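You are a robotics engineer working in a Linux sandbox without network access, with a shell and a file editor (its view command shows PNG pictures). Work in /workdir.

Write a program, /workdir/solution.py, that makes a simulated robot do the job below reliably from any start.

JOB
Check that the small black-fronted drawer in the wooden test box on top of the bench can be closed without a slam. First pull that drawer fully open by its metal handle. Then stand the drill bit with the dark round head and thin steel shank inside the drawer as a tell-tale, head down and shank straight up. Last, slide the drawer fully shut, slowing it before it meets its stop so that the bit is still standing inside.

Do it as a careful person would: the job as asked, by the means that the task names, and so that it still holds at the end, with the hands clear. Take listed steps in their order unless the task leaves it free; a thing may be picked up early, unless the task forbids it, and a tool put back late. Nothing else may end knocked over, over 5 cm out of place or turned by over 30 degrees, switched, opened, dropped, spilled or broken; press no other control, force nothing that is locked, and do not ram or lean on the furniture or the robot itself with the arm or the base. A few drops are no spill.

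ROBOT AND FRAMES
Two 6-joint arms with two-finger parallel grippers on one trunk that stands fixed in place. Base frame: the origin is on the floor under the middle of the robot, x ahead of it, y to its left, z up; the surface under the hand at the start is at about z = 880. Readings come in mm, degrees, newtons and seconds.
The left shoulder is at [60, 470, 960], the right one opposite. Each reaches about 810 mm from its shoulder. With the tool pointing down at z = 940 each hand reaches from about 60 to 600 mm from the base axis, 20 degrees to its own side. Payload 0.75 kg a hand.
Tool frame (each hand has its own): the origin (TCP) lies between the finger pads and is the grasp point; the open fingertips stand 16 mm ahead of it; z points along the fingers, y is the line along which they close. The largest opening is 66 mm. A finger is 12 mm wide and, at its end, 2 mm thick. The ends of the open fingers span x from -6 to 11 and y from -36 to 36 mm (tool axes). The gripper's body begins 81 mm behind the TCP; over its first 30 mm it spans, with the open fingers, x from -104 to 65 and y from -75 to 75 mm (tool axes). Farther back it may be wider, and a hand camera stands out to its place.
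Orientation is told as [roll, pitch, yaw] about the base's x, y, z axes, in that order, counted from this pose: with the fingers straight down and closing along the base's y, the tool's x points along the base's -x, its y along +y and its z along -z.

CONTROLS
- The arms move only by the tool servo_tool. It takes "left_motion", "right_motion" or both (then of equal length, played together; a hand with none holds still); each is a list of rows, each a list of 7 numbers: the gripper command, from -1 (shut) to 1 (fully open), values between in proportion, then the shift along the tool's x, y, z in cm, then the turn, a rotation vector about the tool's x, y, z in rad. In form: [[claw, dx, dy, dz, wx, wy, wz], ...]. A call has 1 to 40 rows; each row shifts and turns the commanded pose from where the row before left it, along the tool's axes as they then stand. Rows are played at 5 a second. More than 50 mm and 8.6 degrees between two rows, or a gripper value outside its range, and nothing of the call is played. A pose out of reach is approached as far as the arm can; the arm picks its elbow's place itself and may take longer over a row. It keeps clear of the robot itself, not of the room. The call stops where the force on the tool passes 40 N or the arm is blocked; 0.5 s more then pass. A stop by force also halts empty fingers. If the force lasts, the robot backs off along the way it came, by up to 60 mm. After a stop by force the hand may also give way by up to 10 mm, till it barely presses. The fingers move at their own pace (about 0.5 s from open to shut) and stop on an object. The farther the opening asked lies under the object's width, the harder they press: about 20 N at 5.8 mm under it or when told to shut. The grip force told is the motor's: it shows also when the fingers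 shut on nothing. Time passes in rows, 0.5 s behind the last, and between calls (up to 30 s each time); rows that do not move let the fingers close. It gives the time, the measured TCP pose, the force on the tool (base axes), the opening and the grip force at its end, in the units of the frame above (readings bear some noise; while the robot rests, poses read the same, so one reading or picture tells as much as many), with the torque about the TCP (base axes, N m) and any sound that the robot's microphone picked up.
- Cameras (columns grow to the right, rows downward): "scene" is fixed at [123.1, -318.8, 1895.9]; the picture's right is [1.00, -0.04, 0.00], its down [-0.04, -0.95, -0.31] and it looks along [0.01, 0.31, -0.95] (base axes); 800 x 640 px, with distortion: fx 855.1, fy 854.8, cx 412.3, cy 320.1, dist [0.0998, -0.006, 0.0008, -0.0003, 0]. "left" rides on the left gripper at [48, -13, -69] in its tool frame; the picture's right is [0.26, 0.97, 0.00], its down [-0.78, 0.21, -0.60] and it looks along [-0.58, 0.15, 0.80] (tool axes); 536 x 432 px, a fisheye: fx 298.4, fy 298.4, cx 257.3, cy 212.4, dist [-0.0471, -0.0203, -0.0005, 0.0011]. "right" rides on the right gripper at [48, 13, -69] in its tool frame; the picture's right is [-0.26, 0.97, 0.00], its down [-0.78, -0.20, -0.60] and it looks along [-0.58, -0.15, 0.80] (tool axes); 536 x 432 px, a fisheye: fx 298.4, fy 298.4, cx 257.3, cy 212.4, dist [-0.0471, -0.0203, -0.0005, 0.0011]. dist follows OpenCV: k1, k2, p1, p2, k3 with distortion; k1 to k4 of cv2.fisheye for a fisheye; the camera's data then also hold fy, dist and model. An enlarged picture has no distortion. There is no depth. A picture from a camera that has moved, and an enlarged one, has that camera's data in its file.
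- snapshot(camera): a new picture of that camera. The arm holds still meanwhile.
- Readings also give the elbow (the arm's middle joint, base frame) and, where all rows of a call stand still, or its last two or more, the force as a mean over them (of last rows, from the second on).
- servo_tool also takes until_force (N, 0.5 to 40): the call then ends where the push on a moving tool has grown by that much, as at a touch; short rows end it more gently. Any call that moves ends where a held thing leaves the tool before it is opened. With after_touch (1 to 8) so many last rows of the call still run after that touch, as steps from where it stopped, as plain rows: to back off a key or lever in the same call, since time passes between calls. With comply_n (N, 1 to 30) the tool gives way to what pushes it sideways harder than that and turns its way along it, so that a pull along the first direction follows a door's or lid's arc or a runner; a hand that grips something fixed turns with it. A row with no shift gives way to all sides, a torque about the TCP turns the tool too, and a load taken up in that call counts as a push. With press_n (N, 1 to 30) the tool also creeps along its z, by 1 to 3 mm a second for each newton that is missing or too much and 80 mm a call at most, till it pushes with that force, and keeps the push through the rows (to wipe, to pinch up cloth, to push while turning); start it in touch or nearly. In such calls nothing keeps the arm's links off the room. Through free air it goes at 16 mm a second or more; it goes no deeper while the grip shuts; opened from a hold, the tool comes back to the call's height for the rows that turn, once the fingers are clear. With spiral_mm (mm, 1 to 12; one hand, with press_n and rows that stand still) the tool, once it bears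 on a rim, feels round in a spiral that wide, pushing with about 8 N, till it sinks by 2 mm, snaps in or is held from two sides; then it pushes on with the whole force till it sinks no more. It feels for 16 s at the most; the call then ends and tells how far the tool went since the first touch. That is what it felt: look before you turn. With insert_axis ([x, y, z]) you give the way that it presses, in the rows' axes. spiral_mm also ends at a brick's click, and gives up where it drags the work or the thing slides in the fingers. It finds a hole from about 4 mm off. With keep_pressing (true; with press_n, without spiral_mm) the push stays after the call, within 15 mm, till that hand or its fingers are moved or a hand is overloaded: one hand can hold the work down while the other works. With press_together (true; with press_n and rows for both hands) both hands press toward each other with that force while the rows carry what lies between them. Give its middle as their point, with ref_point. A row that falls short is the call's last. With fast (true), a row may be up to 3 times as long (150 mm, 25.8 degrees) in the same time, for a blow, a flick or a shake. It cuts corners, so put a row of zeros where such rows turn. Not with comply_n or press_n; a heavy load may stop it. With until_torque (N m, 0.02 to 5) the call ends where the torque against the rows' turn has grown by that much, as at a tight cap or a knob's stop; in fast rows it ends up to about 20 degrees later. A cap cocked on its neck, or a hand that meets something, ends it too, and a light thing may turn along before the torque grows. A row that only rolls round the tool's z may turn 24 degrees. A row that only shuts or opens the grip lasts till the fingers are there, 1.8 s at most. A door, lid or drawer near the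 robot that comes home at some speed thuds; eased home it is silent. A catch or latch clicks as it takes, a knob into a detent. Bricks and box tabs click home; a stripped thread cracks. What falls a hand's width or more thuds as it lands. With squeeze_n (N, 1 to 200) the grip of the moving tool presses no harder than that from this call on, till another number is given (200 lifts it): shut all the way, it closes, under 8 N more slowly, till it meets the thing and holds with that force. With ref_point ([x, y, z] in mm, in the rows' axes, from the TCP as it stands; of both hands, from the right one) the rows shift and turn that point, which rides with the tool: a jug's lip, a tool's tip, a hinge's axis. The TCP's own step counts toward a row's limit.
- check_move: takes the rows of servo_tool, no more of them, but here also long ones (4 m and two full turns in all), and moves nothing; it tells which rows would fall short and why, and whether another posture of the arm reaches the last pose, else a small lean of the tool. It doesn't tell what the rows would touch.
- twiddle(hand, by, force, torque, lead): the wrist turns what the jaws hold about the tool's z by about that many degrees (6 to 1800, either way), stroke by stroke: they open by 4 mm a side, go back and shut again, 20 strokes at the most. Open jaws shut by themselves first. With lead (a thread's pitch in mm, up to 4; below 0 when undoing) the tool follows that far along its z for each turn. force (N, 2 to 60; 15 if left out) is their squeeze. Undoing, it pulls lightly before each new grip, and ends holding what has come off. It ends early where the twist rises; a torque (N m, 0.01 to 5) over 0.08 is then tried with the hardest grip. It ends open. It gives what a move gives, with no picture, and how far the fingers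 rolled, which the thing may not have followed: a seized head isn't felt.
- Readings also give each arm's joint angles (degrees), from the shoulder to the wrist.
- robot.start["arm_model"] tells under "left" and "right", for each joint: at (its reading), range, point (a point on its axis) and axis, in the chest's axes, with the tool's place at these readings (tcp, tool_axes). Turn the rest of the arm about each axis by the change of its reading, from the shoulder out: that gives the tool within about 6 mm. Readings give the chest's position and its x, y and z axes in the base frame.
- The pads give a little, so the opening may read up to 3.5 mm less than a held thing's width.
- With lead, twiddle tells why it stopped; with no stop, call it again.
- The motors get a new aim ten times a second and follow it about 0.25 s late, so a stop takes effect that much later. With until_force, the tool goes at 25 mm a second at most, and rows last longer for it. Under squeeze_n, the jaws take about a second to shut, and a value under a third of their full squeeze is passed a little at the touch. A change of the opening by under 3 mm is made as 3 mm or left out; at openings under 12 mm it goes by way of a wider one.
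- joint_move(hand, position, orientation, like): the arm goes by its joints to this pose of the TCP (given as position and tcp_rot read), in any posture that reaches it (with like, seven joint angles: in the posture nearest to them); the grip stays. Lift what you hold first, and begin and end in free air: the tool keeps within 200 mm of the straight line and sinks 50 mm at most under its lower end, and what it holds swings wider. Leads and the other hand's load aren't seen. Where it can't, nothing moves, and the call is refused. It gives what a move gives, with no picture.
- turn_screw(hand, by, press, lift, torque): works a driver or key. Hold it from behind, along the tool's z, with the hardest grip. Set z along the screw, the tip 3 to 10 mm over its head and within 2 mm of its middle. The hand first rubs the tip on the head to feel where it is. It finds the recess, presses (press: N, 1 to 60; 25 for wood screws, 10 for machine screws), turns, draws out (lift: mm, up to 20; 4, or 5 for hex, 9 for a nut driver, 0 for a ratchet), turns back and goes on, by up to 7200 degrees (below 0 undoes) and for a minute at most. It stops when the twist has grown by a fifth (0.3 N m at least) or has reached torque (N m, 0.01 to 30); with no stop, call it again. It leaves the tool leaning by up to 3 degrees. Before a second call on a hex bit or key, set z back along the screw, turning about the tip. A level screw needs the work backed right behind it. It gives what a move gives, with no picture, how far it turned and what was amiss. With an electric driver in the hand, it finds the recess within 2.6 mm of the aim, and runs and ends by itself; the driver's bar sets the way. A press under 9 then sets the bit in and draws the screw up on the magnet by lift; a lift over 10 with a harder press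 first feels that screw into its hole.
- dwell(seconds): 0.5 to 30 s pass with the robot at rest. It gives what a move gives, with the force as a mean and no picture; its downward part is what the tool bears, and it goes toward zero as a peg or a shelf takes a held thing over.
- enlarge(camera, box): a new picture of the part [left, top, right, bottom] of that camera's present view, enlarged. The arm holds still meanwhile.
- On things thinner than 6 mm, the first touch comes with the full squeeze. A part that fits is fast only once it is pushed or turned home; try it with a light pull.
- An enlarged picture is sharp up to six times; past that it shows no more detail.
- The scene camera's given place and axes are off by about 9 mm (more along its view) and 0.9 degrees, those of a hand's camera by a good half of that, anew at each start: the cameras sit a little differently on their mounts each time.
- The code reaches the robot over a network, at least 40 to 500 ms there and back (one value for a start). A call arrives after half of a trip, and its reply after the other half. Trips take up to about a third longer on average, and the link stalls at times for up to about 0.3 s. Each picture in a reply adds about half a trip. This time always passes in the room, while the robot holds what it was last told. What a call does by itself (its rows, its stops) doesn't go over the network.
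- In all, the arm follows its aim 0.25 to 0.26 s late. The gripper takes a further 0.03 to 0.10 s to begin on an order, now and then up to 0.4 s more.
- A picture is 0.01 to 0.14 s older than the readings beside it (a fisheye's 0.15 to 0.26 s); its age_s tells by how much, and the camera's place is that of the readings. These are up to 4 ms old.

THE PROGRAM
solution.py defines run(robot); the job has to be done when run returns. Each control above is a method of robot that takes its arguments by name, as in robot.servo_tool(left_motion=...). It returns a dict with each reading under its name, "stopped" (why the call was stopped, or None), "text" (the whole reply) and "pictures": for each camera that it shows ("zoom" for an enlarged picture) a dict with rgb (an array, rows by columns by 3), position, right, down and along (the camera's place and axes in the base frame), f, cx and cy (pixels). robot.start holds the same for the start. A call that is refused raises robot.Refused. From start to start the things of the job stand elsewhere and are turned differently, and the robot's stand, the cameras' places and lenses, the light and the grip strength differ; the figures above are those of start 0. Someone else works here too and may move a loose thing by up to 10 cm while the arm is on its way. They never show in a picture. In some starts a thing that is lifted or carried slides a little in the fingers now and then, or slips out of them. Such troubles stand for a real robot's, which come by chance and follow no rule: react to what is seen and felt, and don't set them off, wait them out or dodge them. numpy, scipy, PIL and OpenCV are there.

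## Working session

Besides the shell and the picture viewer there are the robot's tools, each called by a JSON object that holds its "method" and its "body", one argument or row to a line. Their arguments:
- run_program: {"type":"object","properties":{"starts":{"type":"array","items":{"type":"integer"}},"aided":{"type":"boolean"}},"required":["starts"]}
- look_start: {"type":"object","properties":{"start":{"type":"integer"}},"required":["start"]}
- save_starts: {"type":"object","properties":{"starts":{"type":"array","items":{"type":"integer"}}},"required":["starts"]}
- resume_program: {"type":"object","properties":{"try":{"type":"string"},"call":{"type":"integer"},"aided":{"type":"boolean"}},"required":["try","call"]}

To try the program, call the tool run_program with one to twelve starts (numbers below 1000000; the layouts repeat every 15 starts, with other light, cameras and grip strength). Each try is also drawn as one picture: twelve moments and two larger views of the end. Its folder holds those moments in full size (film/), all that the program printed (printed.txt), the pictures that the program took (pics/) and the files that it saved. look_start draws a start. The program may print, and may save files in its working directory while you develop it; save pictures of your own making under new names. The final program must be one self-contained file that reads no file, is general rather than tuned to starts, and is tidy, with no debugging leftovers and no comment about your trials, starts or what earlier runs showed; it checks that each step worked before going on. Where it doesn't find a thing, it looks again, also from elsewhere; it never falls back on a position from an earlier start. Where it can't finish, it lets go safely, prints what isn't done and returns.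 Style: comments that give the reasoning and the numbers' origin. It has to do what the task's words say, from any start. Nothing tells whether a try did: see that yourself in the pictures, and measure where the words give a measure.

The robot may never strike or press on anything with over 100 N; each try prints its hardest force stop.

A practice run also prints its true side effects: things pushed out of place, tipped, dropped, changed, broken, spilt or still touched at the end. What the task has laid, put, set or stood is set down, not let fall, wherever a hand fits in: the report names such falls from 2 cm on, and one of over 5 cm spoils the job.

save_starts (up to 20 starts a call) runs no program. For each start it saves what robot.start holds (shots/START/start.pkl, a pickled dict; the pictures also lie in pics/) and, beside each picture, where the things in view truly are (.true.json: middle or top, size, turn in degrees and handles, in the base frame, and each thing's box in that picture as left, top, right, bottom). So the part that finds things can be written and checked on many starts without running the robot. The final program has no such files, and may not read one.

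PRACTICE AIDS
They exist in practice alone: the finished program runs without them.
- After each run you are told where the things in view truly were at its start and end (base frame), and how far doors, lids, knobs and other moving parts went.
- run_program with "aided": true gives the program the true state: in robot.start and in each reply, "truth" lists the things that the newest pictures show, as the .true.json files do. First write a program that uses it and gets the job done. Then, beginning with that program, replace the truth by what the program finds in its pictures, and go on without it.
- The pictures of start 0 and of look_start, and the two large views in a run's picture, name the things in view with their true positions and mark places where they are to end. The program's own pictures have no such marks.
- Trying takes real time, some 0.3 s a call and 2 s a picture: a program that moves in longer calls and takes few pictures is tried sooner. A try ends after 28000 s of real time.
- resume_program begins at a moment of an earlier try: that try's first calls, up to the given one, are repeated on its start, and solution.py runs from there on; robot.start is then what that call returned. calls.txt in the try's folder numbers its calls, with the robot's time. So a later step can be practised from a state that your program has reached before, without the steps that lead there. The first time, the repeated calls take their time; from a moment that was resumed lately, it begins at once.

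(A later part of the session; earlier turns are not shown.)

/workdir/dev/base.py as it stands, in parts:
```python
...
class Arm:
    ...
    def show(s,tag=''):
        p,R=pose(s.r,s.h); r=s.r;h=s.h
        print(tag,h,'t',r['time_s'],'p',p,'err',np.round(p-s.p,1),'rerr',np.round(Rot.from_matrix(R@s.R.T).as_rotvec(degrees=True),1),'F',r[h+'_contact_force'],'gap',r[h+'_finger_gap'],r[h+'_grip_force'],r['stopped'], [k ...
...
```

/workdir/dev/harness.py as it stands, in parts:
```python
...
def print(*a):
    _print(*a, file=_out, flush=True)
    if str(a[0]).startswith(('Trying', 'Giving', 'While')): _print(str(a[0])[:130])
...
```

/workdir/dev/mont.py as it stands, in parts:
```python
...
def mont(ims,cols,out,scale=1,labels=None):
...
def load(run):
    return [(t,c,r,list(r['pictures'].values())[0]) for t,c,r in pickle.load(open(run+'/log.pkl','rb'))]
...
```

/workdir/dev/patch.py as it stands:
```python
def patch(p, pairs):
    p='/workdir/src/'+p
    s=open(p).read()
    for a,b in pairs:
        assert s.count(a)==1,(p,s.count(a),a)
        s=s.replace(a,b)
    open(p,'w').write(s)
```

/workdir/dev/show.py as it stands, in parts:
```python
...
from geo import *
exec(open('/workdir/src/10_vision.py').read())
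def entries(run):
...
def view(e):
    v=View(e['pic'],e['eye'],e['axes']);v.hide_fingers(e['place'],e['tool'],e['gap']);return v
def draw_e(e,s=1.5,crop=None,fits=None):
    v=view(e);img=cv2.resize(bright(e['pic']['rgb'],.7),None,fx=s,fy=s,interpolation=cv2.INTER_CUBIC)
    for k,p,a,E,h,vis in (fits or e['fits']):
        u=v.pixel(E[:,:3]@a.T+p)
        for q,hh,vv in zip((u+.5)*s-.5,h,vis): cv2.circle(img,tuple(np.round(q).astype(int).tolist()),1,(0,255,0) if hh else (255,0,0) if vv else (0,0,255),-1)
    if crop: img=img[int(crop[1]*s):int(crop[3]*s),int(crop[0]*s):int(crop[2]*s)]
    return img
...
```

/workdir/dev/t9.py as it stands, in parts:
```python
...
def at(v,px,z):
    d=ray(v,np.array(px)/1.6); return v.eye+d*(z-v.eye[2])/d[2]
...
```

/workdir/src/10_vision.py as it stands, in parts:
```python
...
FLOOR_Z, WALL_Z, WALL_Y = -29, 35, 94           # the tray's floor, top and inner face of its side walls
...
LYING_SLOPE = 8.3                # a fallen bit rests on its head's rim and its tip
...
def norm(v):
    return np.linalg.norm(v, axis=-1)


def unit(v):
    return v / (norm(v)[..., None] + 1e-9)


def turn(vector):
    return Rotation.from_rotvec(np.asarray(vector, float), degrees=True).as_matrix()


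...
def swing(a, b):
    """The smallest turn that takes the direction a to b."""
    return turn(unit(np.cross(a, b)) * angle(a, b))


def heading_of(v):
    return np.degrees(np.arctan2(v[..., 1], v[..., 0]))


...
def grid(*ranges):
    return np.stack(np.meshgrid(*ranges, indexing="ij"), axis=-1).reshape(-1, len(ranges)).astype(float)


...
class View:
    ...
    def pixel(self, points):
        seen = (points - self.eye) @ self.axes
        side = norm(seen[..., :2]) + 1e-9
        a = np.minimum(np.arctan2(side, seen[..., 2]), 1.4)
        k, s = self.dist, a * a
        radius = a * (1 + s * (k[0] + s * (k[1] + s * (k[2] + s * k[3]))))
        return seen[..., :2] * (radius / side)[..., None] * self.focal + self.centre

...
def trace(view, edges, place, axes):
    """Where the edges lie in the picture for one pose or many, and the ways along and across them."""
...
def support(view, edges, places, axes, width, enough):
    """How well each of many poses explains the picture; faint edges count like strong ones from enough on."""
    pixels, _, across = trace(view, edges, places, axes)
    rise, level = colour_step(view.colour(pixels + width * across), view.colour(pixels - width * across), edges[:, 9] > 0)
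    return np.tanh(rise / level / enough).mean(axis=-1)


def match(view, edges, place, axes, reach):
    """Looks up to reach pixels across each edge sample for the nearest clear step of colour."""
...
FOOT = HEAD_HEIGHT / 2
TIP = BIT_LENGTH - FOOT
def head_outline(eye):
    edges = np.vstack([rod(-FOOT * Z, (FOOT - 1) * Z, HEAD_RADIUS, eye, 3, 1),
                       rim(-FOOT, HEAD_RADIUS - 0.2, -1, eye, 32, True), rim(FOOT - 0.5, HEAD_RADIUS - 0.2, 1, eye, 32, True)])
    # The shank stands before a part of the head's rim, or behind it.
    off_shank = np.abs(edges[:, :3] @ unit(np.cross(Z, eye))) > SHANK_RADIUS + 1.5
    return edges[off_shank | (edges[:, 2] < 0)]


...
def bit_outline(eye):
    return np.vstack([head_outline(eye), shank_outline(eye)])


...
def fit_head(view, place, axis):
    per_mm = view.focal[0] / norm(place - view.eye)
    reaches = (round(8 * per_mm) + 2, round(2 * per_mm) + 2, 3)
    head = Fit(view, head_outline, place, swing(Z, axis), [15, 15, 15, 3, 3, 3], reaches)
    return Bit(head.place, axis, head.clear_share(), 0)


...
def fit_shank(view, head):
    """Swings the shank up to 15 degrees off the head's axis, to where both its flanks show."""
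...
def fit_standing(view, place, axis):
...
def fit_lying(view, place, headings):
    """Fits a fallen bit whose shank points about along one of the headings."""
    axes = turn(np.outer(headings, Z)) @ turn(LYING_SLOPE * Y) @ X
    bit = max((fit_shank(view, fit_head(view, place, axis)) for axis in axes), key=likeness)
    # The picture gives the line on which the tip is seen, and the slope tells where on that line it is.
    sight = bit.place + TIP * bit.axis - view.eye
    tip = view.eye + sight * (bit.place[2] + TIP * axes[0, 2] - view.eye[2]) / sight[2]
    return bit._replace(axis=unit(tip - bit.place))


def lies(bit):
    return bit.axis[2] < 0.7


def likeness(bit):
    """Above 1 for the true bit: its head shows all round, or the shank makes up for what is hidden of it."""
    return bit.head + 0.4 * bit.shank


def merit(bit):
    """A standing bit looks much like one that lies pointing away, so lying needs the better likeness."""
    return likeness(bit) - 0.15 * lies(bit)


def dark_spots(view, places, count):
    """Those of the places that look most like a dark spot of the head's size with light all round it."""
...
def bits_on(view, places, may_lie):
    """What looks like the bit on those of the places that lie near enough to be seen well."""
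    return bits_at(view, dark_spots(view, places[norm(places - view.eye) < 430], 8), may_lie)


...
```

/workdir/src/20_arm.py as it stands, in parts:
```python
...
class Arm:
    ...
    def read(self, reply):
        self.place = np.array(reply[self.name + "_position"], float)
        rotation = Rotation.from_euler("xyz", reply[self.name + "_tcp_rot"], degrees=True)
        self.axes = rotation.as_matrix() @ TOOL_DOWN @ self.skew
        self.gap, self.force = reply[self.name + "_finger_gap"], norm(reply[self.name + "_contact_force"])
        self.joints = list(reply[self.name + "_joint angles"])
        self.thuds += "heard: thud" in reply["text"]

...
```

```bash
cd /workdir; cat >> dev/t9.py <<'E'
print(at(v1,(274,160),931),at(v2,(1306-858,100),931))
O=np.array([370.7,172.9,944.1])
floor=O+grid(np.arange(-170, 50, 4), np.arange(-WALL_Y, WALL_Y, 4), [FLOOR_Z + FOOT])
for v in (v1,v2):
    sp=dark_spots(v,floor,8); print([ (s.round(0), (v.pixel(s)*1.6).round(0)) for s in sp])
p=at(v1,(274,160),931)
print(dark_spots(v1,p+grid(np.arange(-9,10,3),np.arange(-9,10,3),[0]),1))
for h in (60,75,90,105): print(h,fit_lying(v1,p,[h]))
print(fit_standing(v1,p,Z))
E
python3 dev/t9.py | tail -10
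```

```text
[ 273.8  285.7 1119.4] [ 192.   178.7 1119.7]
[227.2 162.2 931. ] [235.3 188.4 931. ]
[(array([217., 167., 922.]), array([260., 140.])), (array([217., 195., 922.]), array([265.,  90.])), (array([225., 219., 922.]), array([288.,  45.])), (array([405., 263., 922.]), array([698.,  90.])), (array([373., 263., 922.]), array([646.,  59.]))]
[(array([237., 191., 922.]), array([453.,  99.])), (array([205., 103., 922.]), array([241.,  43.])), (array([205., 251., 922.]), array([597.,  44.])), (array([209., 135., 922.]), array([315.,  41.])), (array([205., 163., 922.]), array([383.,  28.])), (array([237., 227., 922.]), array([538., 104.])), (array([205., 191., 922.]), array([454.,  28.])), (array([241.,  79., 922.]), array([202., 125.]))]
[array([221.2, 165.2, 931. ])]
60 Bit(place=array([228.6, 170.4, 938.2]), axis=array([ 0.2,  1. , -0.1]), head=np.float64(0.6981653428326051), shank=np.float64(0.8793924434021825))
75 Bit(place=array([228.1, 168.6, 935.6]), axis=array([ 0.2,  1. , -0.1]), head=np.float64(0.6834525295881311), shank=np.float64(0.8095238095238095))
90 Bit(place=array([225.2, 160.5, 923.2]), axis=array([ 0.2,  1. , -0.2]), head=np.float64(0.6654990667787691), shank=np.float64(0.7712584087359053))
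105 Bit(place=array([223. , 156.4, 924.7]), axis=array([-0.1,  1. , -0.1]), head=np.float64(0.41186198420908265), shank=np.float64(0.4370272539201237))
Bit(place=array([225.2, 158.5, 927.2]), axis=array([0., 0., 1.]), head=np.float64(0.37135471442403895), shank=np.float64(0.5817021356806868))
```

```bash
cd /workdir; cat > dev/t10.py <<'E'
import sys,glob; sys.path.insert(0,'/workdir/dev')
from show import *
np.set_printoptions(precision=1,suppress=True)
from multiprocessing import Pool
def one(d):
    try: L=pickle.load(open(d+'/log.pkl','rb'))
    except Exception: return []
    out=[]
    for e in L:
        if e['hand']=='left' and 'tray' in e['who'] and e['truth']:
            T={t['name']:t for t in e['truth']}
            if '26 mm cup bit' not in T or 'test drawer' not in T: continue
            b=T['26 mm cup bit']; H=np.array(T['test drawer']['handles'][0])+[T['test drawer']['now'],0,0]
            c=np.array(b['centre'])-H
            if abs(c[1])>90 or c[2]<-30: continue
            e['pic']['rgb']=cv2.imdecode(e['pic']['rgb'],1)
            out.append((d,e,H,b))
    return out
if __name__=='__main__':
    ds=[d for d in sorted(glob.glob('/workdir/runs/0*')) if int(d.split('/')[-1][:3])>=25]
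    R=sum(map(one,ds),[])
    pickle.dump(R,open('/workdir/dev/tray.pkl','wb'))
    print(len(R), sum(r[3]['tilt']>45 for r in R))
    for d,e,H,b in R:
        if b['tilt']>45: print(d[-13:],e['n'],e['who'],np.array(b['centre'])-H)
E
python3 dev/t10.py; nproc
```

```text
112 51
/041_start161 67 look_into_tray<find_bit [-111.   17.  -19.]
/041_start161 81 look_into_tray<find_bit [-111.   17.  -19.]
/041_start161 95 look_into_tray<find_bit [-111.   17.  -19.]
/041_start161 109 look_into_tray<find_bit [-111.   17.  -19.]
/041_start161 123 look_into_tray<find_bit [-111.   17.  -19.]
/041_start161 137 look_into_tray<find_bit [-111.   17.  -19.]
/041_start161 151 look_into_tray<find_bit [-111.   17.  -19.]
/041_start166 67 look_into_tray<find_bit [-105.   34.  -19.]
/041_start166 81 look_into_tray<find_bit [-105.   34.  -19.]
/041_start166 104 look_into_tray<find_bit [-105.   34.  -19.]
/041_start166 127 look_into_tray<find_bit [-105.   34.  -19.]
/041_start166 141 look_into_tray<find_bit [-105.   34.  -19.]
/041_start166 155 look_into_tray<find_bit [-105.   34.  -19.]
/041_start166 178 look_into_tray<find_bit [-105.   34.  -19.]
/042_start162 66 look_into_tray<find_bit [-128.   25.  -19.]
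/042_start162 89 look_into_tray<find_bit [-128.   25.  -19.]
/042_start162 113 look_into_tray<find_bit [-125.5   25.   -19. ]
/042_start162 136 look_into_tray<find_bit [-125.5   25.   -19. ]
/042_start162 159 look_into_tray<find_bit [-125.5   25.   -19. ]
/042_start162 182 look_into_tray<find_bit [-125.5   25.   -19. ]
/042_start162 205 look_into_tray<find_bit [-125.5   25.   -19. ]
/042_start162 221 look_into_tray<stands_in_tray [-125.5   25.   -19. ]
/044_start163 72 find_in_tray<put_bit_in [  1. -41. -19.]
/044_start163 116 find_in_tray<stands_in_tray [-73.6 -12.  -19. ]
/044_start163 118 see_how_it_rests<stands_in_tray [-73.6 -12.  -19. ]
/044_start163 120 see_how_it_rests<stands_in_tray [-73.6 -12.  -19. ]
/044_start163 125 find_in_tray<put_bit_in [-73.6 -12.  -19. ]
/045_start162 112 find_in_tray<put_bit_in [-129.   49.  -19.]
/045_start162 114 find_in_tray<put_bit_in [-129.   49.  -19.]
/045_start162 125 find_in_tray<put_bit_in [-129.   49.  -19.]
/045_start162 127 find_in_tray<put_bit_in [-129.   49.  -19.]
/045_start162 142 find_in_tray<put_bit_in [-129.   49.  -19.]
/045_start162 144 find_in_tray<put_bit_in [-129.   49.  -19.]
/045_start162 159 find_in_tray<put_bit_in [-129.   49.  -19.]
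/045_start162 161 find_in_tray<put_bit_in [-129.   49.  -19.]
/045_start162 172 find_in_tray<put_bit_in [-129.   49.  -19.]
/045_start162 174 find_in_tray<put_bit_in [-129.   49.  -19.]
/045_start162 185 find_in_tray<put_bit_in [-129.   49.  -19.]
/045_start162 187 find_in_tray<put_bit_in [-129.   49.  -19.]
/045_start162 198 find_in_tray<put_bit_in [-129.   49.  -19.]
/045_start162 200 find_in_tray<put_bit_in [-129.   49.  -19.]
/045_start162 211 find_in_tray<put_bit_in [-129.   49.  -19.]
/045_start162 213 find_in_tray<put_bit_in [-129.   49.  -19.]
/045_start162 227 find_in_tray<stands_in_tray [-129.   49.  -19.]
/045_start162 229 find_in_tray<stands_in_tray [-129.   49.  -19.]
/045_start163 69 find_in_tray<put_bit_in [-36. -44. -19.]
/045_start163 71 find_in_tray<put_bit_in [-36. -44. -19.]
/045_start163 115 find_in_tray<stands_in_tray [-73.9 -11.  -19. ]
/045_start163 117 find_in_tray<stands_in_tray [-73.9 -11.  -19. ]
/045_start163 122 find_in_tray<put_bit_in [-73.9 -11.  -19. ]
/045_start163 124 find_in_tray<put_bit_in [-73.9 -11.  -19. ]
2
```

```bash
cd /workdir; cat > dev/t11.py <<'E'
import sys,glob; sys.path.insert(0,'/workdir/dev')
from show import *
np.set_printoptions(precision=0,suppress=True)
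R=pickle.load(open('/workdir/dev/tray.pkl','rb'))
import re
seen=set()
for d,e,H,b in R:
    key=(d,tuple(b['centre']),tuple(np.round(e['place']/25)))
    if key in seen: continue
    seen.add(key)
    tr=[l for l in open(d+'/trace.txt') if 'trued left' in l]
    m=re.search(r'err\[\s*(\S+)\s+(\S+)\s+(\S+?)\s*\]',tr[min(3,len(tr)-1)]); O=H+np.array([float(x) for x in m.groups()])
    v=view(e)
    floor=O+grid(np.arange(-170, 50, 4), np.arange(-WALL_Y, WALL_Y, 4), [FLOOR_Z + FOOT])
    bits=sorted(bits_on(v,floor,False),key=merit)[::-1][:2]
    c=np.array(b['centre'])-H
    print(d[-12:],e['n'],'LIE' if b['tilt']>45 else 'std',c,' | '.join('%.2f+%.2f=%.2f %s'%(x.head,x.shank,merit(x),x.place-O-[c[0],c[1],FLOOR_Z+FOOT]) for x in bits))
E
time python3 dev/t11.py
```

```text
029_start138 81 std [-115.  -32.    5.] 0.94+0.84=1.28 [-4.  5. -8.] | 0.16+0.60=0.40 [-35.   2. -20.]
029_start139 78 std [-53.   6.   5.] 0.99+0.88=1.34 [ 6. -8.  1.] | 0.30+0.40=0.46 [ -84. -114.  -16.]
029_start140 87 std [-55.  17.   5.] 1.00+0.82=1.33 [  1. -19.   4.] | 0.28+0.82=0.60 [  6. -36.  -1.]
029_start141 86 std [-98. -33.   5.] 1.00+0.80=1.32 [  4.   5. -13.] | 0.13+0.83=0.46 [-43.  20.  20.]
029_start142 76 std [-119.  -32.    5.] 0.83+0.86=1.17 [ 4.  6. -8.] | 0.33+0.41=0.49 [-21. -74. -17.]
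029_start143 90 std [-92. -35.   5.] 0.96+0.85=1.30 [ 8. -8. -3.] | 0.36+0.82=0.69 [-51. -86. -31.]
029_start144 81 std [-97. -31.   5.] 1.00+0.82=1.33 [ -0. -20.   4.] | 0.27+0.19=0.34 [-52.  76. -42.]
029_start145 83 std [-49.  15.   5.] 0.98+0.85=1.32 [  3.  14. -12.] | 0.27+0.73=0.56 [ -98. -102.  -39.]
029_start147 80 std [-111.  -31.    5.] 0.95+0.86=1.30 [ -5. -30.  12.] | 0.37+0.58=0.60 [137. 127.  27.]
029_start148 81 std [-55.   7.   5.] 1.00+0.88=1.35 [ 10. -13.   5.] | 0.27+0.65=0.53 [-80.  43. -36.]
029_start149 78 std [-53.  15.   5.] 0.99+0.81=1.32 [ -0.   9. -13.] | 0.22+0.36=0.36 [-87. -98. -16.]
029_start152 90 std [-117.  -28.    5.] 0.86+0.90=1.21 [ 5. -2. -5.] | 0.49+0.40=0.65 [-21. -80. -23.]
035_start139 237 std [-78.  19.   5.] 1.00+0.85=1.34 [ 4. -8.  1.] | 0.31+0.67=0.58 [-65.  34. -39.]
035_start145 239 std [-49.   8.   5.] 0.99+0.89=1.35 [  3.  16. -13.] | 0.29+0.73=0.58 [-99. -97. -41.]
035_start147 148 std [-111.  -29.    5.] 0.97+0.91=1.33 [ -6. -30.  13.] | 0.43+0.76=0.74 [118. 126.  47.]
040_start148 165 std [-71.  -2.   5.] 1.00+0.89=1.36 [  9. -14.   7.] | 0.30+0.68=0.57 [-68.  45. -54.]
040_start156 92 std [-95. -39.   5.] 0.99+0.69=1.26 [  4.   6. -11.] | 0.36+0.16=0.42 [ 25. -39.  -9.]
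040_start159 225 std [-118.  -33.    5.] 0.88+0.85=1.22 [ -3. -22.   5.] | 0.35+0.67=0.61 [179. 121. -28.]
/040_start26 105 std [-49.  18.   5.] 0.99+0.85=1.33 [ 6.  3. -7.] | 0.21+0.16=0.27 [   7. -112.  -15.]
041_start160 251 std [-49.  13.   5.] 1.00+0.88=1.35 [  3.  15. -13.] | 0.16+0.38=0.31 [ 25. -77.  -2.]
041_start161 67 LIE [-111.   17.  -19.] 0.55+0.56=0.78 [ 31. -14. -50.] | 0.26+0.43=0.43 [-32. -15. -45.]
041_start161 151 LIE [-111.   17.  -19.] 0.56+0.37=0.70 [ 30. -13. -47.] | 0.30+0.57=0.53 [ -28. -118.  -19.]
041_start162 67 std [-109.  -34.    5.] 0.98+0.84=1.32 [ -5. -29.  12.] | 0.42+0.71=0.71 [123. 129.  35.]
041_start166 67 LIE [-105.   34.  -19.] 0.26+0.64=0.52 [  3. -20.  -2.] | 0.23+0.66=0.49 [-38.  29. -22.]
042_start162 66 LIE [-128.   25.  -19.] 0.49+0.66=0.76 [142.  69.  34.] | 0.35+0.68=0.62 [-22. -68.  -4.]
042_start162 113 LIE [-126.   25.  -19.] 0.50+0.73=0.79 [-23. -64.  -7.] | 0.52+0.61=0.76 [138.  70.  36.]
042_start163 117 std [-64.  18.   5.] 1.00+0.94=1.37 [ 10. -12.   6.] | 0.24+0.39=0.40 [-70.  35. -32.]
044_start161 90 std [-52.  20.   5.] 0.98+0.91=1.34 [ 5.  2. -7.] | 0.31+0.74=0.61 [-100. -147.  -56.]
044_start161 92 std [-52.  20.   5.] 0.95+0.97=1.33 [ 4. -3. -5.] | 0.21+0.14=0.27 [-73. -99.  12.]
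044_start161 98 std [-52.  20.   5.] 0.98+0.82=1.31 [ 5.  2. -7.] | 0.26+0.67=0.53 [ -93. -116.  -30.]
044_start162 81 std [-100.  -43.    5.] 0.95+0.77=1.26 [ -5. -29.  12.] | 0.50+0.73=0.79 [112. 138.  36.]
044_start162 83 std [-100.  -43.    5.] 1.00+0.95=1.38 [ 2. -2. -3.] | 0.12+0.59=0.36 [ 78. -47. -22.]
044_start162 85 std [-100.  -43.    5.] 0.97+0.71=1.25 [ -4. -24.   9.] | 0.15+0.80=0.47 [-59. -31. -22.]
044_start163 72 LIE [  1. -41. -19.] 0.79+0.31=0.91 [-8. -0. 10.] | 0.41+0.24=0.51 [  6. -20.  -9.]
044_start163 116 LIE [-74. -12. -19.] 0.64+0.29=0.75 [ -6. -48.  -2.] | 0.28+0.69=0.56 [ -66. -110.  -23.]
044_start163 118 LIE [-74. -12. -19.] 0.79+0.24=0.88 [ -4. -26. -18.] | 0.19+0.41=0.35 [-23. -86. -25.]
044_start163 120 LIE [-74. -12. -19.] 0.48+0.34=0.61 [ -4. -67. -36.] | 0.23+0.56=0.46 [ -63. -103.  -23.]
044_start163 193 std [-15.  -8.   5.] 1.00+0.67=1.27 [ 12. -15.   5.] | 1.00+0.67=1.27 [ 12. -15.   5.]
044_start163 236 std [-15.  -8.   5.] 0.98+0.95=1.36 [ 11. -13.   6.] | 0.19+0.55=0.41 [-124.  -94.   -9.]
044_start163 238 std [-15.  -8.   5.] 0.94+0.88=1.29 [-1. -1. -4.] | 0.09+0.42=0.25 [-23. -87. -29.]
045_start161 67 std [-37.   7.   5.] 0.99+0.87=1.33 [ 6.  1. -9.] | 0.26+0.71=0.54 [-103.  -91.   -6.]
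045_start161 69 std [-37.   7.   5.] 1.00+0.90=1.36 [  8.   0. -11.] | 0.38+0.54=0.60 [-111.  -68.  -44.]
045_start161 108 std [-11.  -3.   5.] 0.97+0.88=1.33 [ 5.  1. -8.] | 0.20+0.68=0.47 [-140. -111.  -33.]
045_start161 110 std [-11.  -3.   5.] 1.00+0.97=1.39 [  9.  -1. -11.] | 0.36+0.78=0.68 [-140.    2.  -35.]
045_start162 112 LIE [-129.   49.  -19.] 0.44+0.71=0.73 [144.  45.  36.] | 0.41+0.49=0.61 [-41. -80. -43.]
045_start162 114 LIE [-129.   49.  -19.] 0.75+0.70=1.03 [  7. -33. -47.] | 0.47+0.58=0.70 [-35.  41. -29.]
045_start163 69 LIE [-36. -44. -19.] 0.97+0.82=1.30 [-1.  6.  8.] | 0.97+0.78=1.28 [-1.  8. 11.]
045_start163 71 LIE [-36. -44. -19.] 0.87+0.28=0.98 [-6. 16. -8.] | 0.30+0.73=0.59 [-114.   22.  -36.]
045_start163 115 LIE [-74. -11. -19.] 0.56+0.42=0.73 [ -5. -49.  -3.] | 0.22+0.63=0.47 [-58. -99. -16.]
045_start163 117 LIE [-74. -11. -19.] 0.73+0.55=0.95 [ -1. -34. -34.] | 0.33+0.74=0.63 [-75. -62. -41.]
045_start163 344 std [ 1. -5.  5.] 0.98+0.74=1.28 [ 13. -14.   6.] | 0.20+0.71=0.49 [-138. -117.  -24.]
045_start163 346 std [ 1. -5.  5.] 1.00+0.98=1.39 [ 3. -6. -8.] | 0.47+0.67=0.74 [-158.  -92.  -37.]
045_start170 70 std [-58.  37.   5.] 1.00+0.95=1.38 [  1. -17.   5.] | 0.28+0.61=0.52 [64. 62. -2.]
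045_start170 72 std [-58.  37.   5.] 1.00+0.93=1.37 [-0. -5.  1.] | 0.49+0.79=0.80 [-101.   34.  -37.]
045_start170 90 std [-58.  37.   5.] 1.00+0.93=1.37 [ 0. -6.  0.] | 0.43+0.70=0.71 [-102.   65.  -32.]
045_start170 133 std [-7.  0.  5.] 0.97+0.70=1.25 [  4. -18.   5.]
045_start170 135 std [-7.  0.  5.] 1.00+0.93=1.37 [ 3. -7. -1.] | 0.51+0.44=0.69 [-152.  -67.  -40.]
real	0m16.830s
user	0m16.177s
sys	0m0.824s
```

```bash
cd /workdir; cat > dev/t12.py <<'E'
import sys,glob; sys.path.insert(0,'/workdir/dev')
from show import *
np.set_printoptions(precision=0,suppress=True)
R=pickle.load(open('/workdir/dev/tray.pkl','rb'))
import re
if len(sys.argv)>1: exec(open(sys.argv[1]).read())
seen=set();ims=[];lab=[]
for d,e,H,b in R:
    key=(d,tuple(b['centre']),tuple(np.round(e['place']/25)))
    if key in seen or b['tilt']<45: continue
    seen.add(key)
    tr=[l for l in open(d+'/trace.txt') if 'trued left' in l]
    m=re.search(r'err\[\s*(\S+)\s+(\S+)\s+(\S+?)\s*\]',tr[min(3,len(tr)-1)]); O=H+np.array([float(x) for x in m.groups()])
    v=view(e)
    floor=O+grid(np.arange(-170, 50, 4), np.arange(-WALL_Y, WALL_Y, 4), [FLOOR_Z + FOOT])
    bits=sorted(bits_on(v,floor,True),key=merit)[::-1]
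    ly=[x for x in bits if lies(x)][:2]
    c=np.array(b['centre'])-H
    print(d[-12:],e['n'],c,' | '.join('%.2f+%.2f=%.2f %s h%d'%(x.head,x.shank,likeness(x),x.place+27*x.axis-O-c,heading_of(x.axis)) for x in ly))
    fits=[]
    for f in ly[:1]:
        A = swing(Z, f.axis); E = bit_outline((v.eye - f.place) @ A)
        _, _, o, fd, vis = match(v, E, f.place, A, 4)
        fits.append(('bit', f.place, A, E, (fd > 0) & (np.abs(o) < 2), vis))
    px=v.pixel(O+c); x0,y0=np.clip(px-[90,80],0,[536-180,432-160]).astype(int)
    ims.append(draw_e(e,2.2,(x0,y0,x0+180,y0+160),fits or None)[:350,:394]);lab.append(d[-12:]+':%d'%e['n'])
mont(ims,5,'/workdir/view/a.png',1,lab)
E
time python3 dev/t12.py
```

```text
041_start161 67 [-111.   17.  -19.] 0.63+0.55=0.86 [  5.  -9. -40.] h-170 | 0.33+0.83=0.66 [ -7.  -9. -34.] h-9
041_start161 151 [-111.   17.  -19.] 0.57+0.76=0.88 [ 2. 16.  7.] h179 | 0.49+0.48=0.68 [  1. -79.  -5.] h-5
041_start166 67 [-105.   34.  -19.] 0.64+0.78=0.95 [  3.  -4. -11.] h81 | 0.40+0.43=0.57 [  -6. -104.   -2.] h5
042_start162 66 [-128.   25.  -19.] 0.49+0.75=0.79 [168.  67.  26.] h-5 | 0.59+0.46=0.78 [-30. -63. -49.] h91
042_start162 113 [-126.   25.  -19.] 0.69+0.80=1.01 [ -7. -44. -11.] h98 | 0.54+0.66=0.80 [ -24. -116.  -52.] h-83
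044_start163 72 [  1. -41. -19.] 0.98+0.71=1.26 [ 12. -17.   4.] h-40 | 0.98+0.64=1.24 [  9. -17.   3.] h-45
044_start163 116 [-74. -12. -19.] 0.94+0.79=1.26 [  9. -21.  -2.] h53 | 0.28+0.72=0.57 [-71. -93. -38.] h96
044_start163 118 [-74. -12. -19.] 0.58+0.70=0.86 [-6.  1.  3.] h51 | 0.73+0.00=0.73 [-88.  69. -21.] h-176
044_start163 120 [-74. -12. -19.] 0.93+0.74=1.23 [ 11. -15.  -0.] h54 | 0.26+0.74=0.55 [ -70. -131.  -30.] h-103
045_start162 112 [-129.   49.  -19.] 0.88+0.00=0.88 [166.  76.  -3.] h89 | 0.51+0.62=0.76 [-19. -35. -22.] h-88
045_start162 114 [-129.   49.  -19.] 0.74+0.62=0.99 [  6.  -7. -45.] h83 | 0.85+0.00=0.85 [-66. -92.   2.] h-178
045_start163 69 [-36. -44. -19.] 1.00+0.70=1.28 [ 12. -14.   5.] h-60 | 1.00+0.46=1.18 [ 14. -11.   2.] h-52
045_start163 71 [-36. -44. -19.] 1.00+0.70=1.28 [ 2. -6. -7.] h-60 | 0.69+0.00=0.69 [-98.  55.  22.] h0
045_start163 115 [-74. -11. -19.] 0.97+0.52=1.18 [  8. -18.  -1.] h58 | 0.40+0.35=0.54 [-33. -78.  -4.] h12
045_start163 117 [-74. -11. -19.] 0.95+0.75=1.25 [-2. -6. -5.] h53 | 0.57+0.49=0.77 [-57. -78.  -2.] h-4
real	0m30.803s
user	0m30.484s
sys	0m0.484s
```

View /workdir/view/a.png

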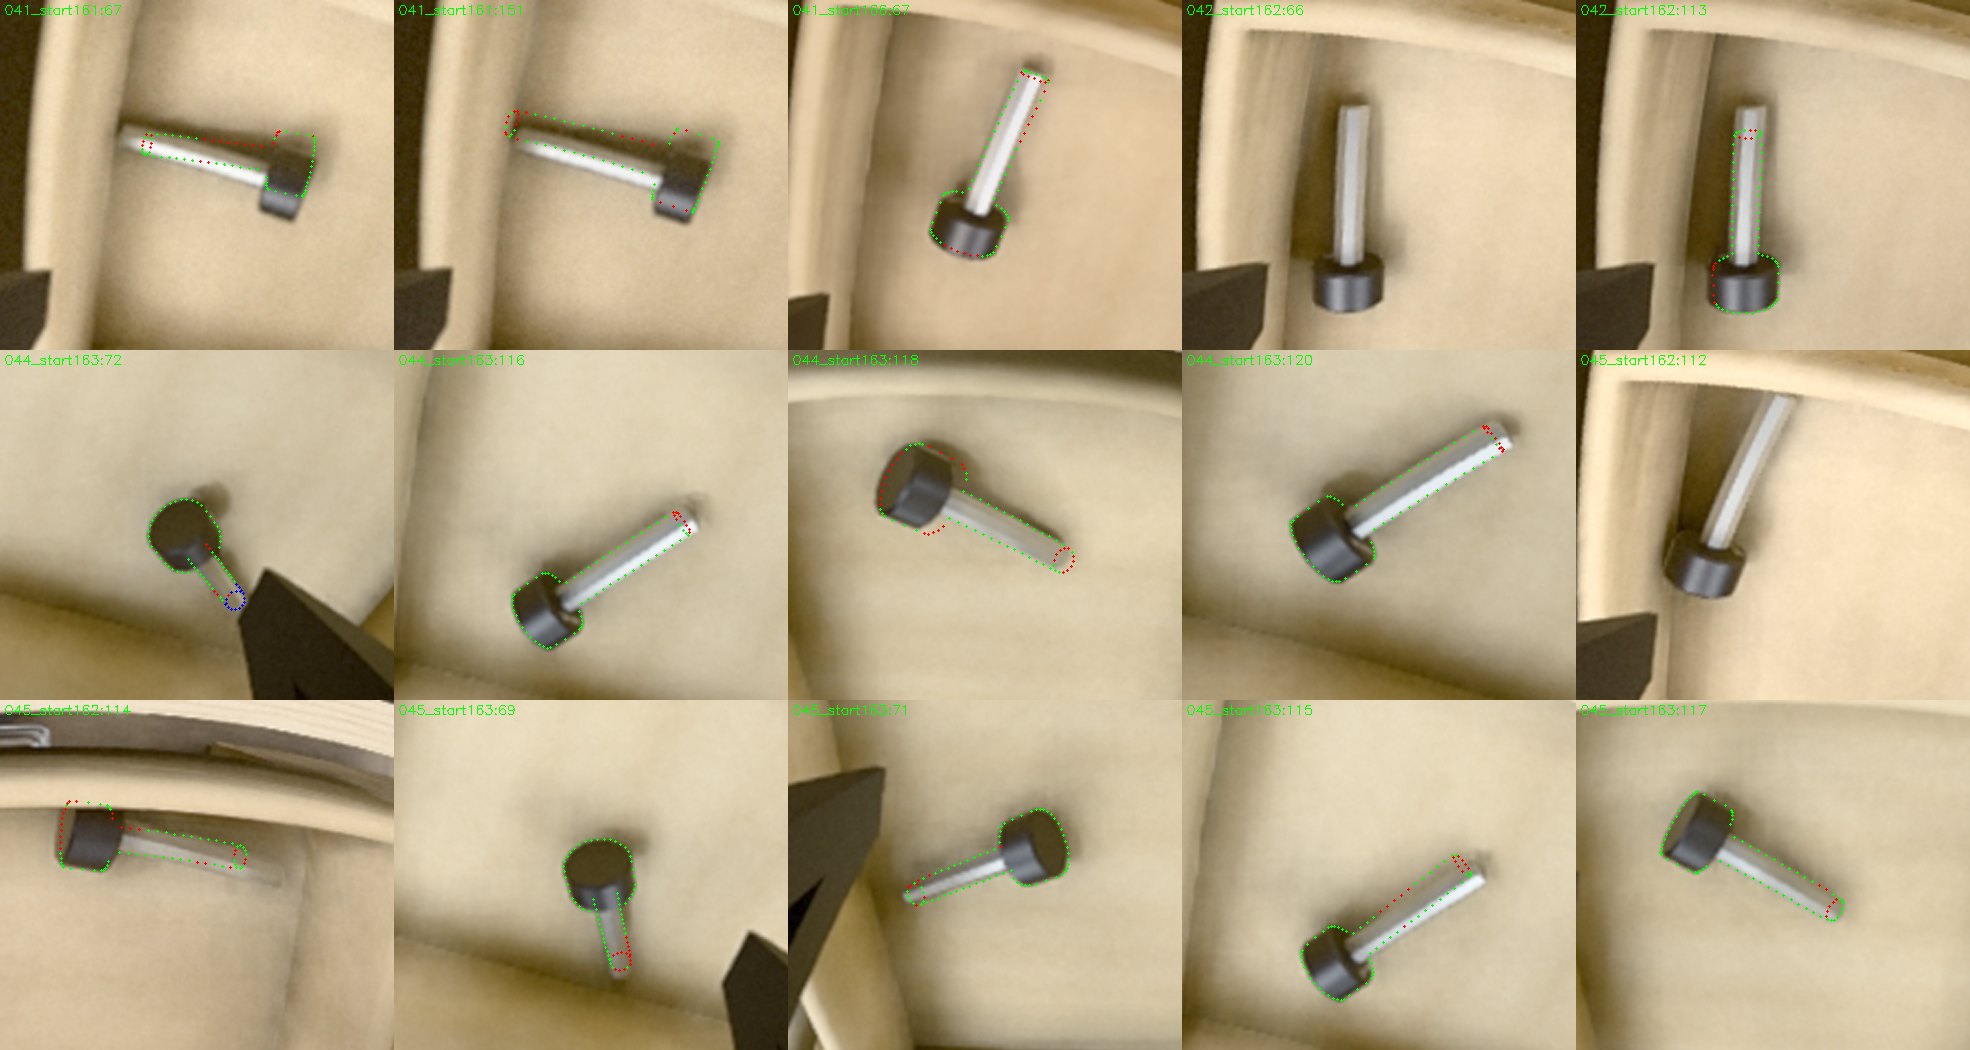

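```bash
cd /workdir; cp -r src src_bak5; cat > /tmp/v1.py <<'E'
def fit_lying(view, place, headings):
    """Fits a fallen bit whose shank points about along one of the headings."""
    axes = turn(np.outer(headings, Z)) @ turn(LYING_SLOPE * Y) @ X
    # Its side is glossy and its shadow dark, so the head may lie well off the darkest spot.
    near = place + grid(*[np.arange(-16, 17, 2)] * 2, [0, 6])
    width, bits = 1 + view.focal[0] / norm(place - view.eye), []
    for axis in axes:
        scores = support(view, head_outline((view.eye - place) @ swing(Z, axis)), near, swing(Z, axis), width, 0.5)
        bits.append(fit_shank(view, fit_head(view, near[np.argmax(scores)], axis)))
    bit = max(bits, key=likeness)
    # The picture gives the line on which the tip is seen, and the slope tells where on that line it is.
    sight = bit.place + TIP * bit.axis - view.eye
    tip = view.eye + sight * (bit.place[2] + TIP * axes[0, 2] - view.eye[2]) / sight[2]
    return bit._replace(axis=unit(tip - bit.place))
import show; show.fit_lying=fit_lying
E
time python3 dev/t12.py /tmp/v1.py
```

```text
041_start161 67 [-111.   17.  -19.] 0.88+0.86=1.23 [  5.  -4. -20.] h177 | 0.55+0.37=0.69 [ -1. -86.  -8.] h0
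041_start161 151 [-111.   17.  -19.] 0.88+0.90=1.24 [  4.  -4. -22.] h177 | 0.58+0.50=0.78 [  -6. -105.  -27.] h-2
041_start166 67 [-105.   34.  -19.] 0.96+0.63=1.21 [ 3. -3. -7.] h81 | 0.48+0.40=0.64 [  -7. -104.   -3.] h3
042_start162 66 [-128.   25.  -19.] 0.85+0.79=1.16 [ -7. -33.   1.] h97 | 0.84+0.81=1.16 [ -7. -34.   0.] h97
042_start162 113 [-126.   25.  -19.] 0.85+0.82=1.18 [ -7. -35.  -2.] h97 | 0.85+0.82=1.18 [ -7. -35.  -2.] h97
044_start163 72 [  1. -41. -19.] 0.98+0.68=1.25 [  9. -16.   4.] h-45 | 0.98+0.66=1.24 [  9. -16.   4.] h-45
044_start163 116 [-74. -12. -19.] 0.94+0.79=1.26 [  9. -21.  -2.] h53 | 0.45+0.49=0.64 [ -40. -137.  -29.] h-13
044_start163 118 [-74. -12. -19.] 0.97+0.79=1.29 [-1. -2. -6.] h55 | 0.70+0.00=0.70 [-87.  75. -24.] h-176
044_start163 120 [-74. -12. -19.] 0.93+0.74=1.23 [ 11. -15.  -0.] h54 | 0.43+0.36=0.58 [ -2. -88. -45.] h-81
045_start162 112 [-129.   49.  -19.] 0.72+0.88=1.07 [ -7. -27.   9.] h77 | 0.88+0.00=0.88 [166.  76.  -3.] h89
045_start162 114 [-129.   49.  -19.] 0.73+0.62=0.98 [  6.  -7. -45.] h83 | 0.87+0.00=0.87 [-66. -84.   2.] h-179
045_start163 69 [-36. -44. -19.] 1.00+0.70=1.28 [ 12. -14.   5.] h-60 | 1.00+0.68=1.27 [ 12. -14.   5.] h-60
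045_start163 71 [-36. -44. -19.] 1.00+0.71=1.29 [ 2. -6. -7.] h-60 | 0.59+0.36=0.74 [-96. -40.   0.] h-12
045_start163 115 [-74. -11. -19.] 0.97+0.54=1.19 [  8. -18.  -1.] h58 | 0.73+0.37=0.88 [  2. -77. -14.] h-74
045_start163 117 [-74. -11. -19.] 0.95+0.75=1.25 [-2. -6. -5.] h53 | 0.65+0.37=0.80 [-61. -25.  27.] h-5
real	0m35.916s
user	0m35.605s
sys	0m0.492s
```

View /workdir/view/a.png

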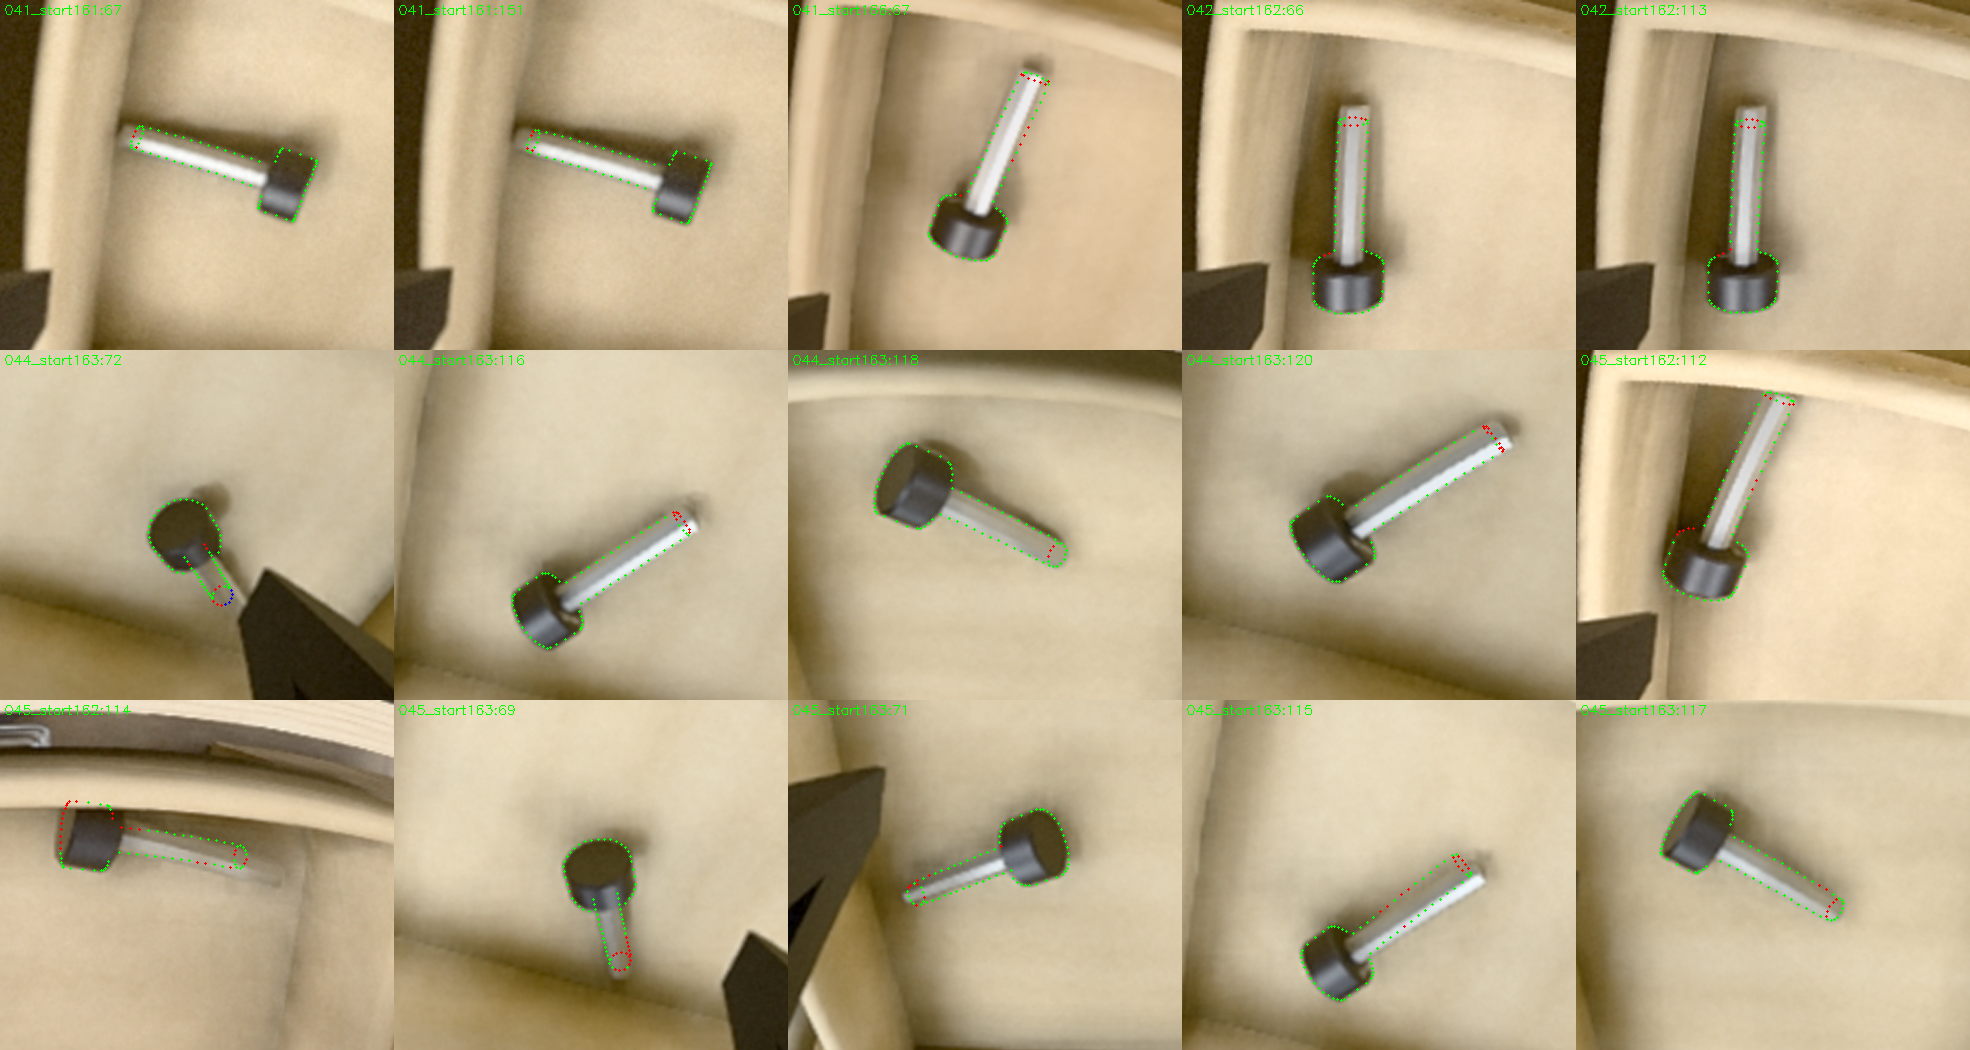

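```bash
cd /workdir; python3 - <<'E'
import sys; sys.path.insert(0,'dev')
from patch import patch
patch('10_vision.py',[("""    bit = max((fit_shank(view, fit_head(view, place, axis)) for axis in axes), key=likeness)
""","""    # Its side is glossy and its shadow dark, so the head may lie well off the darkest spot.
    near = place + grid(*[np.arange(-16, 17, 2)] * 2, [0, 6])
    width, bits = 1 + view.focal[0] / norm(place - view.eye), []
    for axis in axes:
        turned = swing(Z, axis)
        scores = support(view, head_outline((view.eye - place) @ turned), near, turned, width, 0.5)
        bits.append(fit_shank(view, fit_head(view, near[np.argmax(scores)], axis)))
    bit = max(bits, key=likeness)
""")])
E
cat dev/bench.py | head -50; cat dev/kind.py | head -50
```

```text
import sys,time,glob; sys.path.insert(0,'/workdir/dev')
from show import *
from multiprocessing import Pool
np.set_printoptions(suppress=True,precision=1,linewidth=200)
def job(run):
    try: L=entries(run)
    except Exception: return []
    res=[];seen=0
    for e in L:
        if e['hand']!='right' or not e['who'].startswith('find_bit'): continue
        seen+=1
        if seen>4 and run!='13.6' or (run=='13.6' and 8<seen and e['n']<99): continue
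        v=view(e);t=[t for t in e['truth'] or [] if 'bit' in t['name']]
        B=np.array(t[0]['centre'],float) if t else np.zeros(3)
        pl=grid(np.arange(200,620,5),np.arange(-600,200,5),[887]);pl=pl[norm(pl-v.eye)<430];out=[]
        for p in dark_spots(v,pl,8):
            out+=[(0,fit_standing(v,p,Z)),(1,fit_lying(v,p,np.arange(0,360,30)))]
        res.append((run,e['n'],B,t and t[0]['tilt'],v.eye,[(k,tuple(b)) for k,b in out]))
    return res
if __name__=='__main__':
    runs=[d.split('/')[1].lstrip('0').replace('_start','.') for d in sorted(glob.glob('runs/01[0-3]*/log.pkl'))]
    R=sum(Pool(2).map(job,runs),[]);pickle.dump(R,open('dev/bench.pkl','wb'))
    for run,n,B,tilt,eye,out in R:
        out=[(k,Bit(*b)) for k,b in out]
        near=lambda b:norm(b.place+27.5*b.axis-B)<60 and angle(b.place+27.5*b.axis-eye,B-eye)<8
        f=lambda l:'%.2f(%.2f %.2f)'%(likeness(max(l,key=likeness)),*max(l,key=likeness)[2:]) if l else ' '*15
        print(run.ljust(5),'%3d'%n,str(tilt).ljust(3),'S',f([b for k,b in out if k==0 and near(b)]),'L',f([b for k,b in out if k==1 and near(b)]),' false S',f([b for k,b in out if k==0 and not near(b)]),'L',f([b for k,b in out if k==1 and not near(b)]))
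import sys,re,glob,pickle; sys.path.insert(0,'/workdir/dev')
from show import *
from multiprocessing import Pool
def one(d):
    run,st=re.search(r'(\d+)_start(\d+)',d).groups(); out=[]; seen=set()
    try: L=entries(run+'.'+st)
    except Exception: return out
    for e in L:
        w=e['who'].split('<')
        if not (w[0]=='find_bit' or e['who']=='see_bit<inspect'): continue
        t=[t for t in e['truth'] or [] if 'bit' in t['name']]
        if not t: continue
        t=t[0]; key=(tuple(np.round(e['eye']/25)),tuple(t['centre']))
        if key in seen: continue
        seen.add(key); v=view(e); c=np.array(t['centre'],float); c[2]=887 if c[2]<925 else 926
        near=np.arange(-54,55,3); spots=dark_spots(v,c+grid(near,near,[0]),2)
        if not spots: continue
        S=max((fit_standing(v,s,Z) for s in spots),key=likeness); B=max((fit_lying(v,s,np.arange(0,360,30)) for s in spots),key=likeness)
        sight=c-e['eye']
        out.append((run,st,e['n'],w[0],t['tilt']>45,S.head,S.shank,B.head,B.shank,np.degrees(np.arctan2(-sight[2],norm(sight[:2]))),norm(sight),wrap(heading_of(B.axis)-heading_of(sight))))
    return out
if __name__=='__main__':
    ds=sorted(sum((glob.glob('/workdir/runs/%s*'%a) for a in sys.argv[1:]),[]))
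    with Pool(2) as p: R=sum(p.map(one,ds,1),[])
    pickle.dump(R,open('/workdir/dev/kind.pkl','wb')); print(len(R))
```

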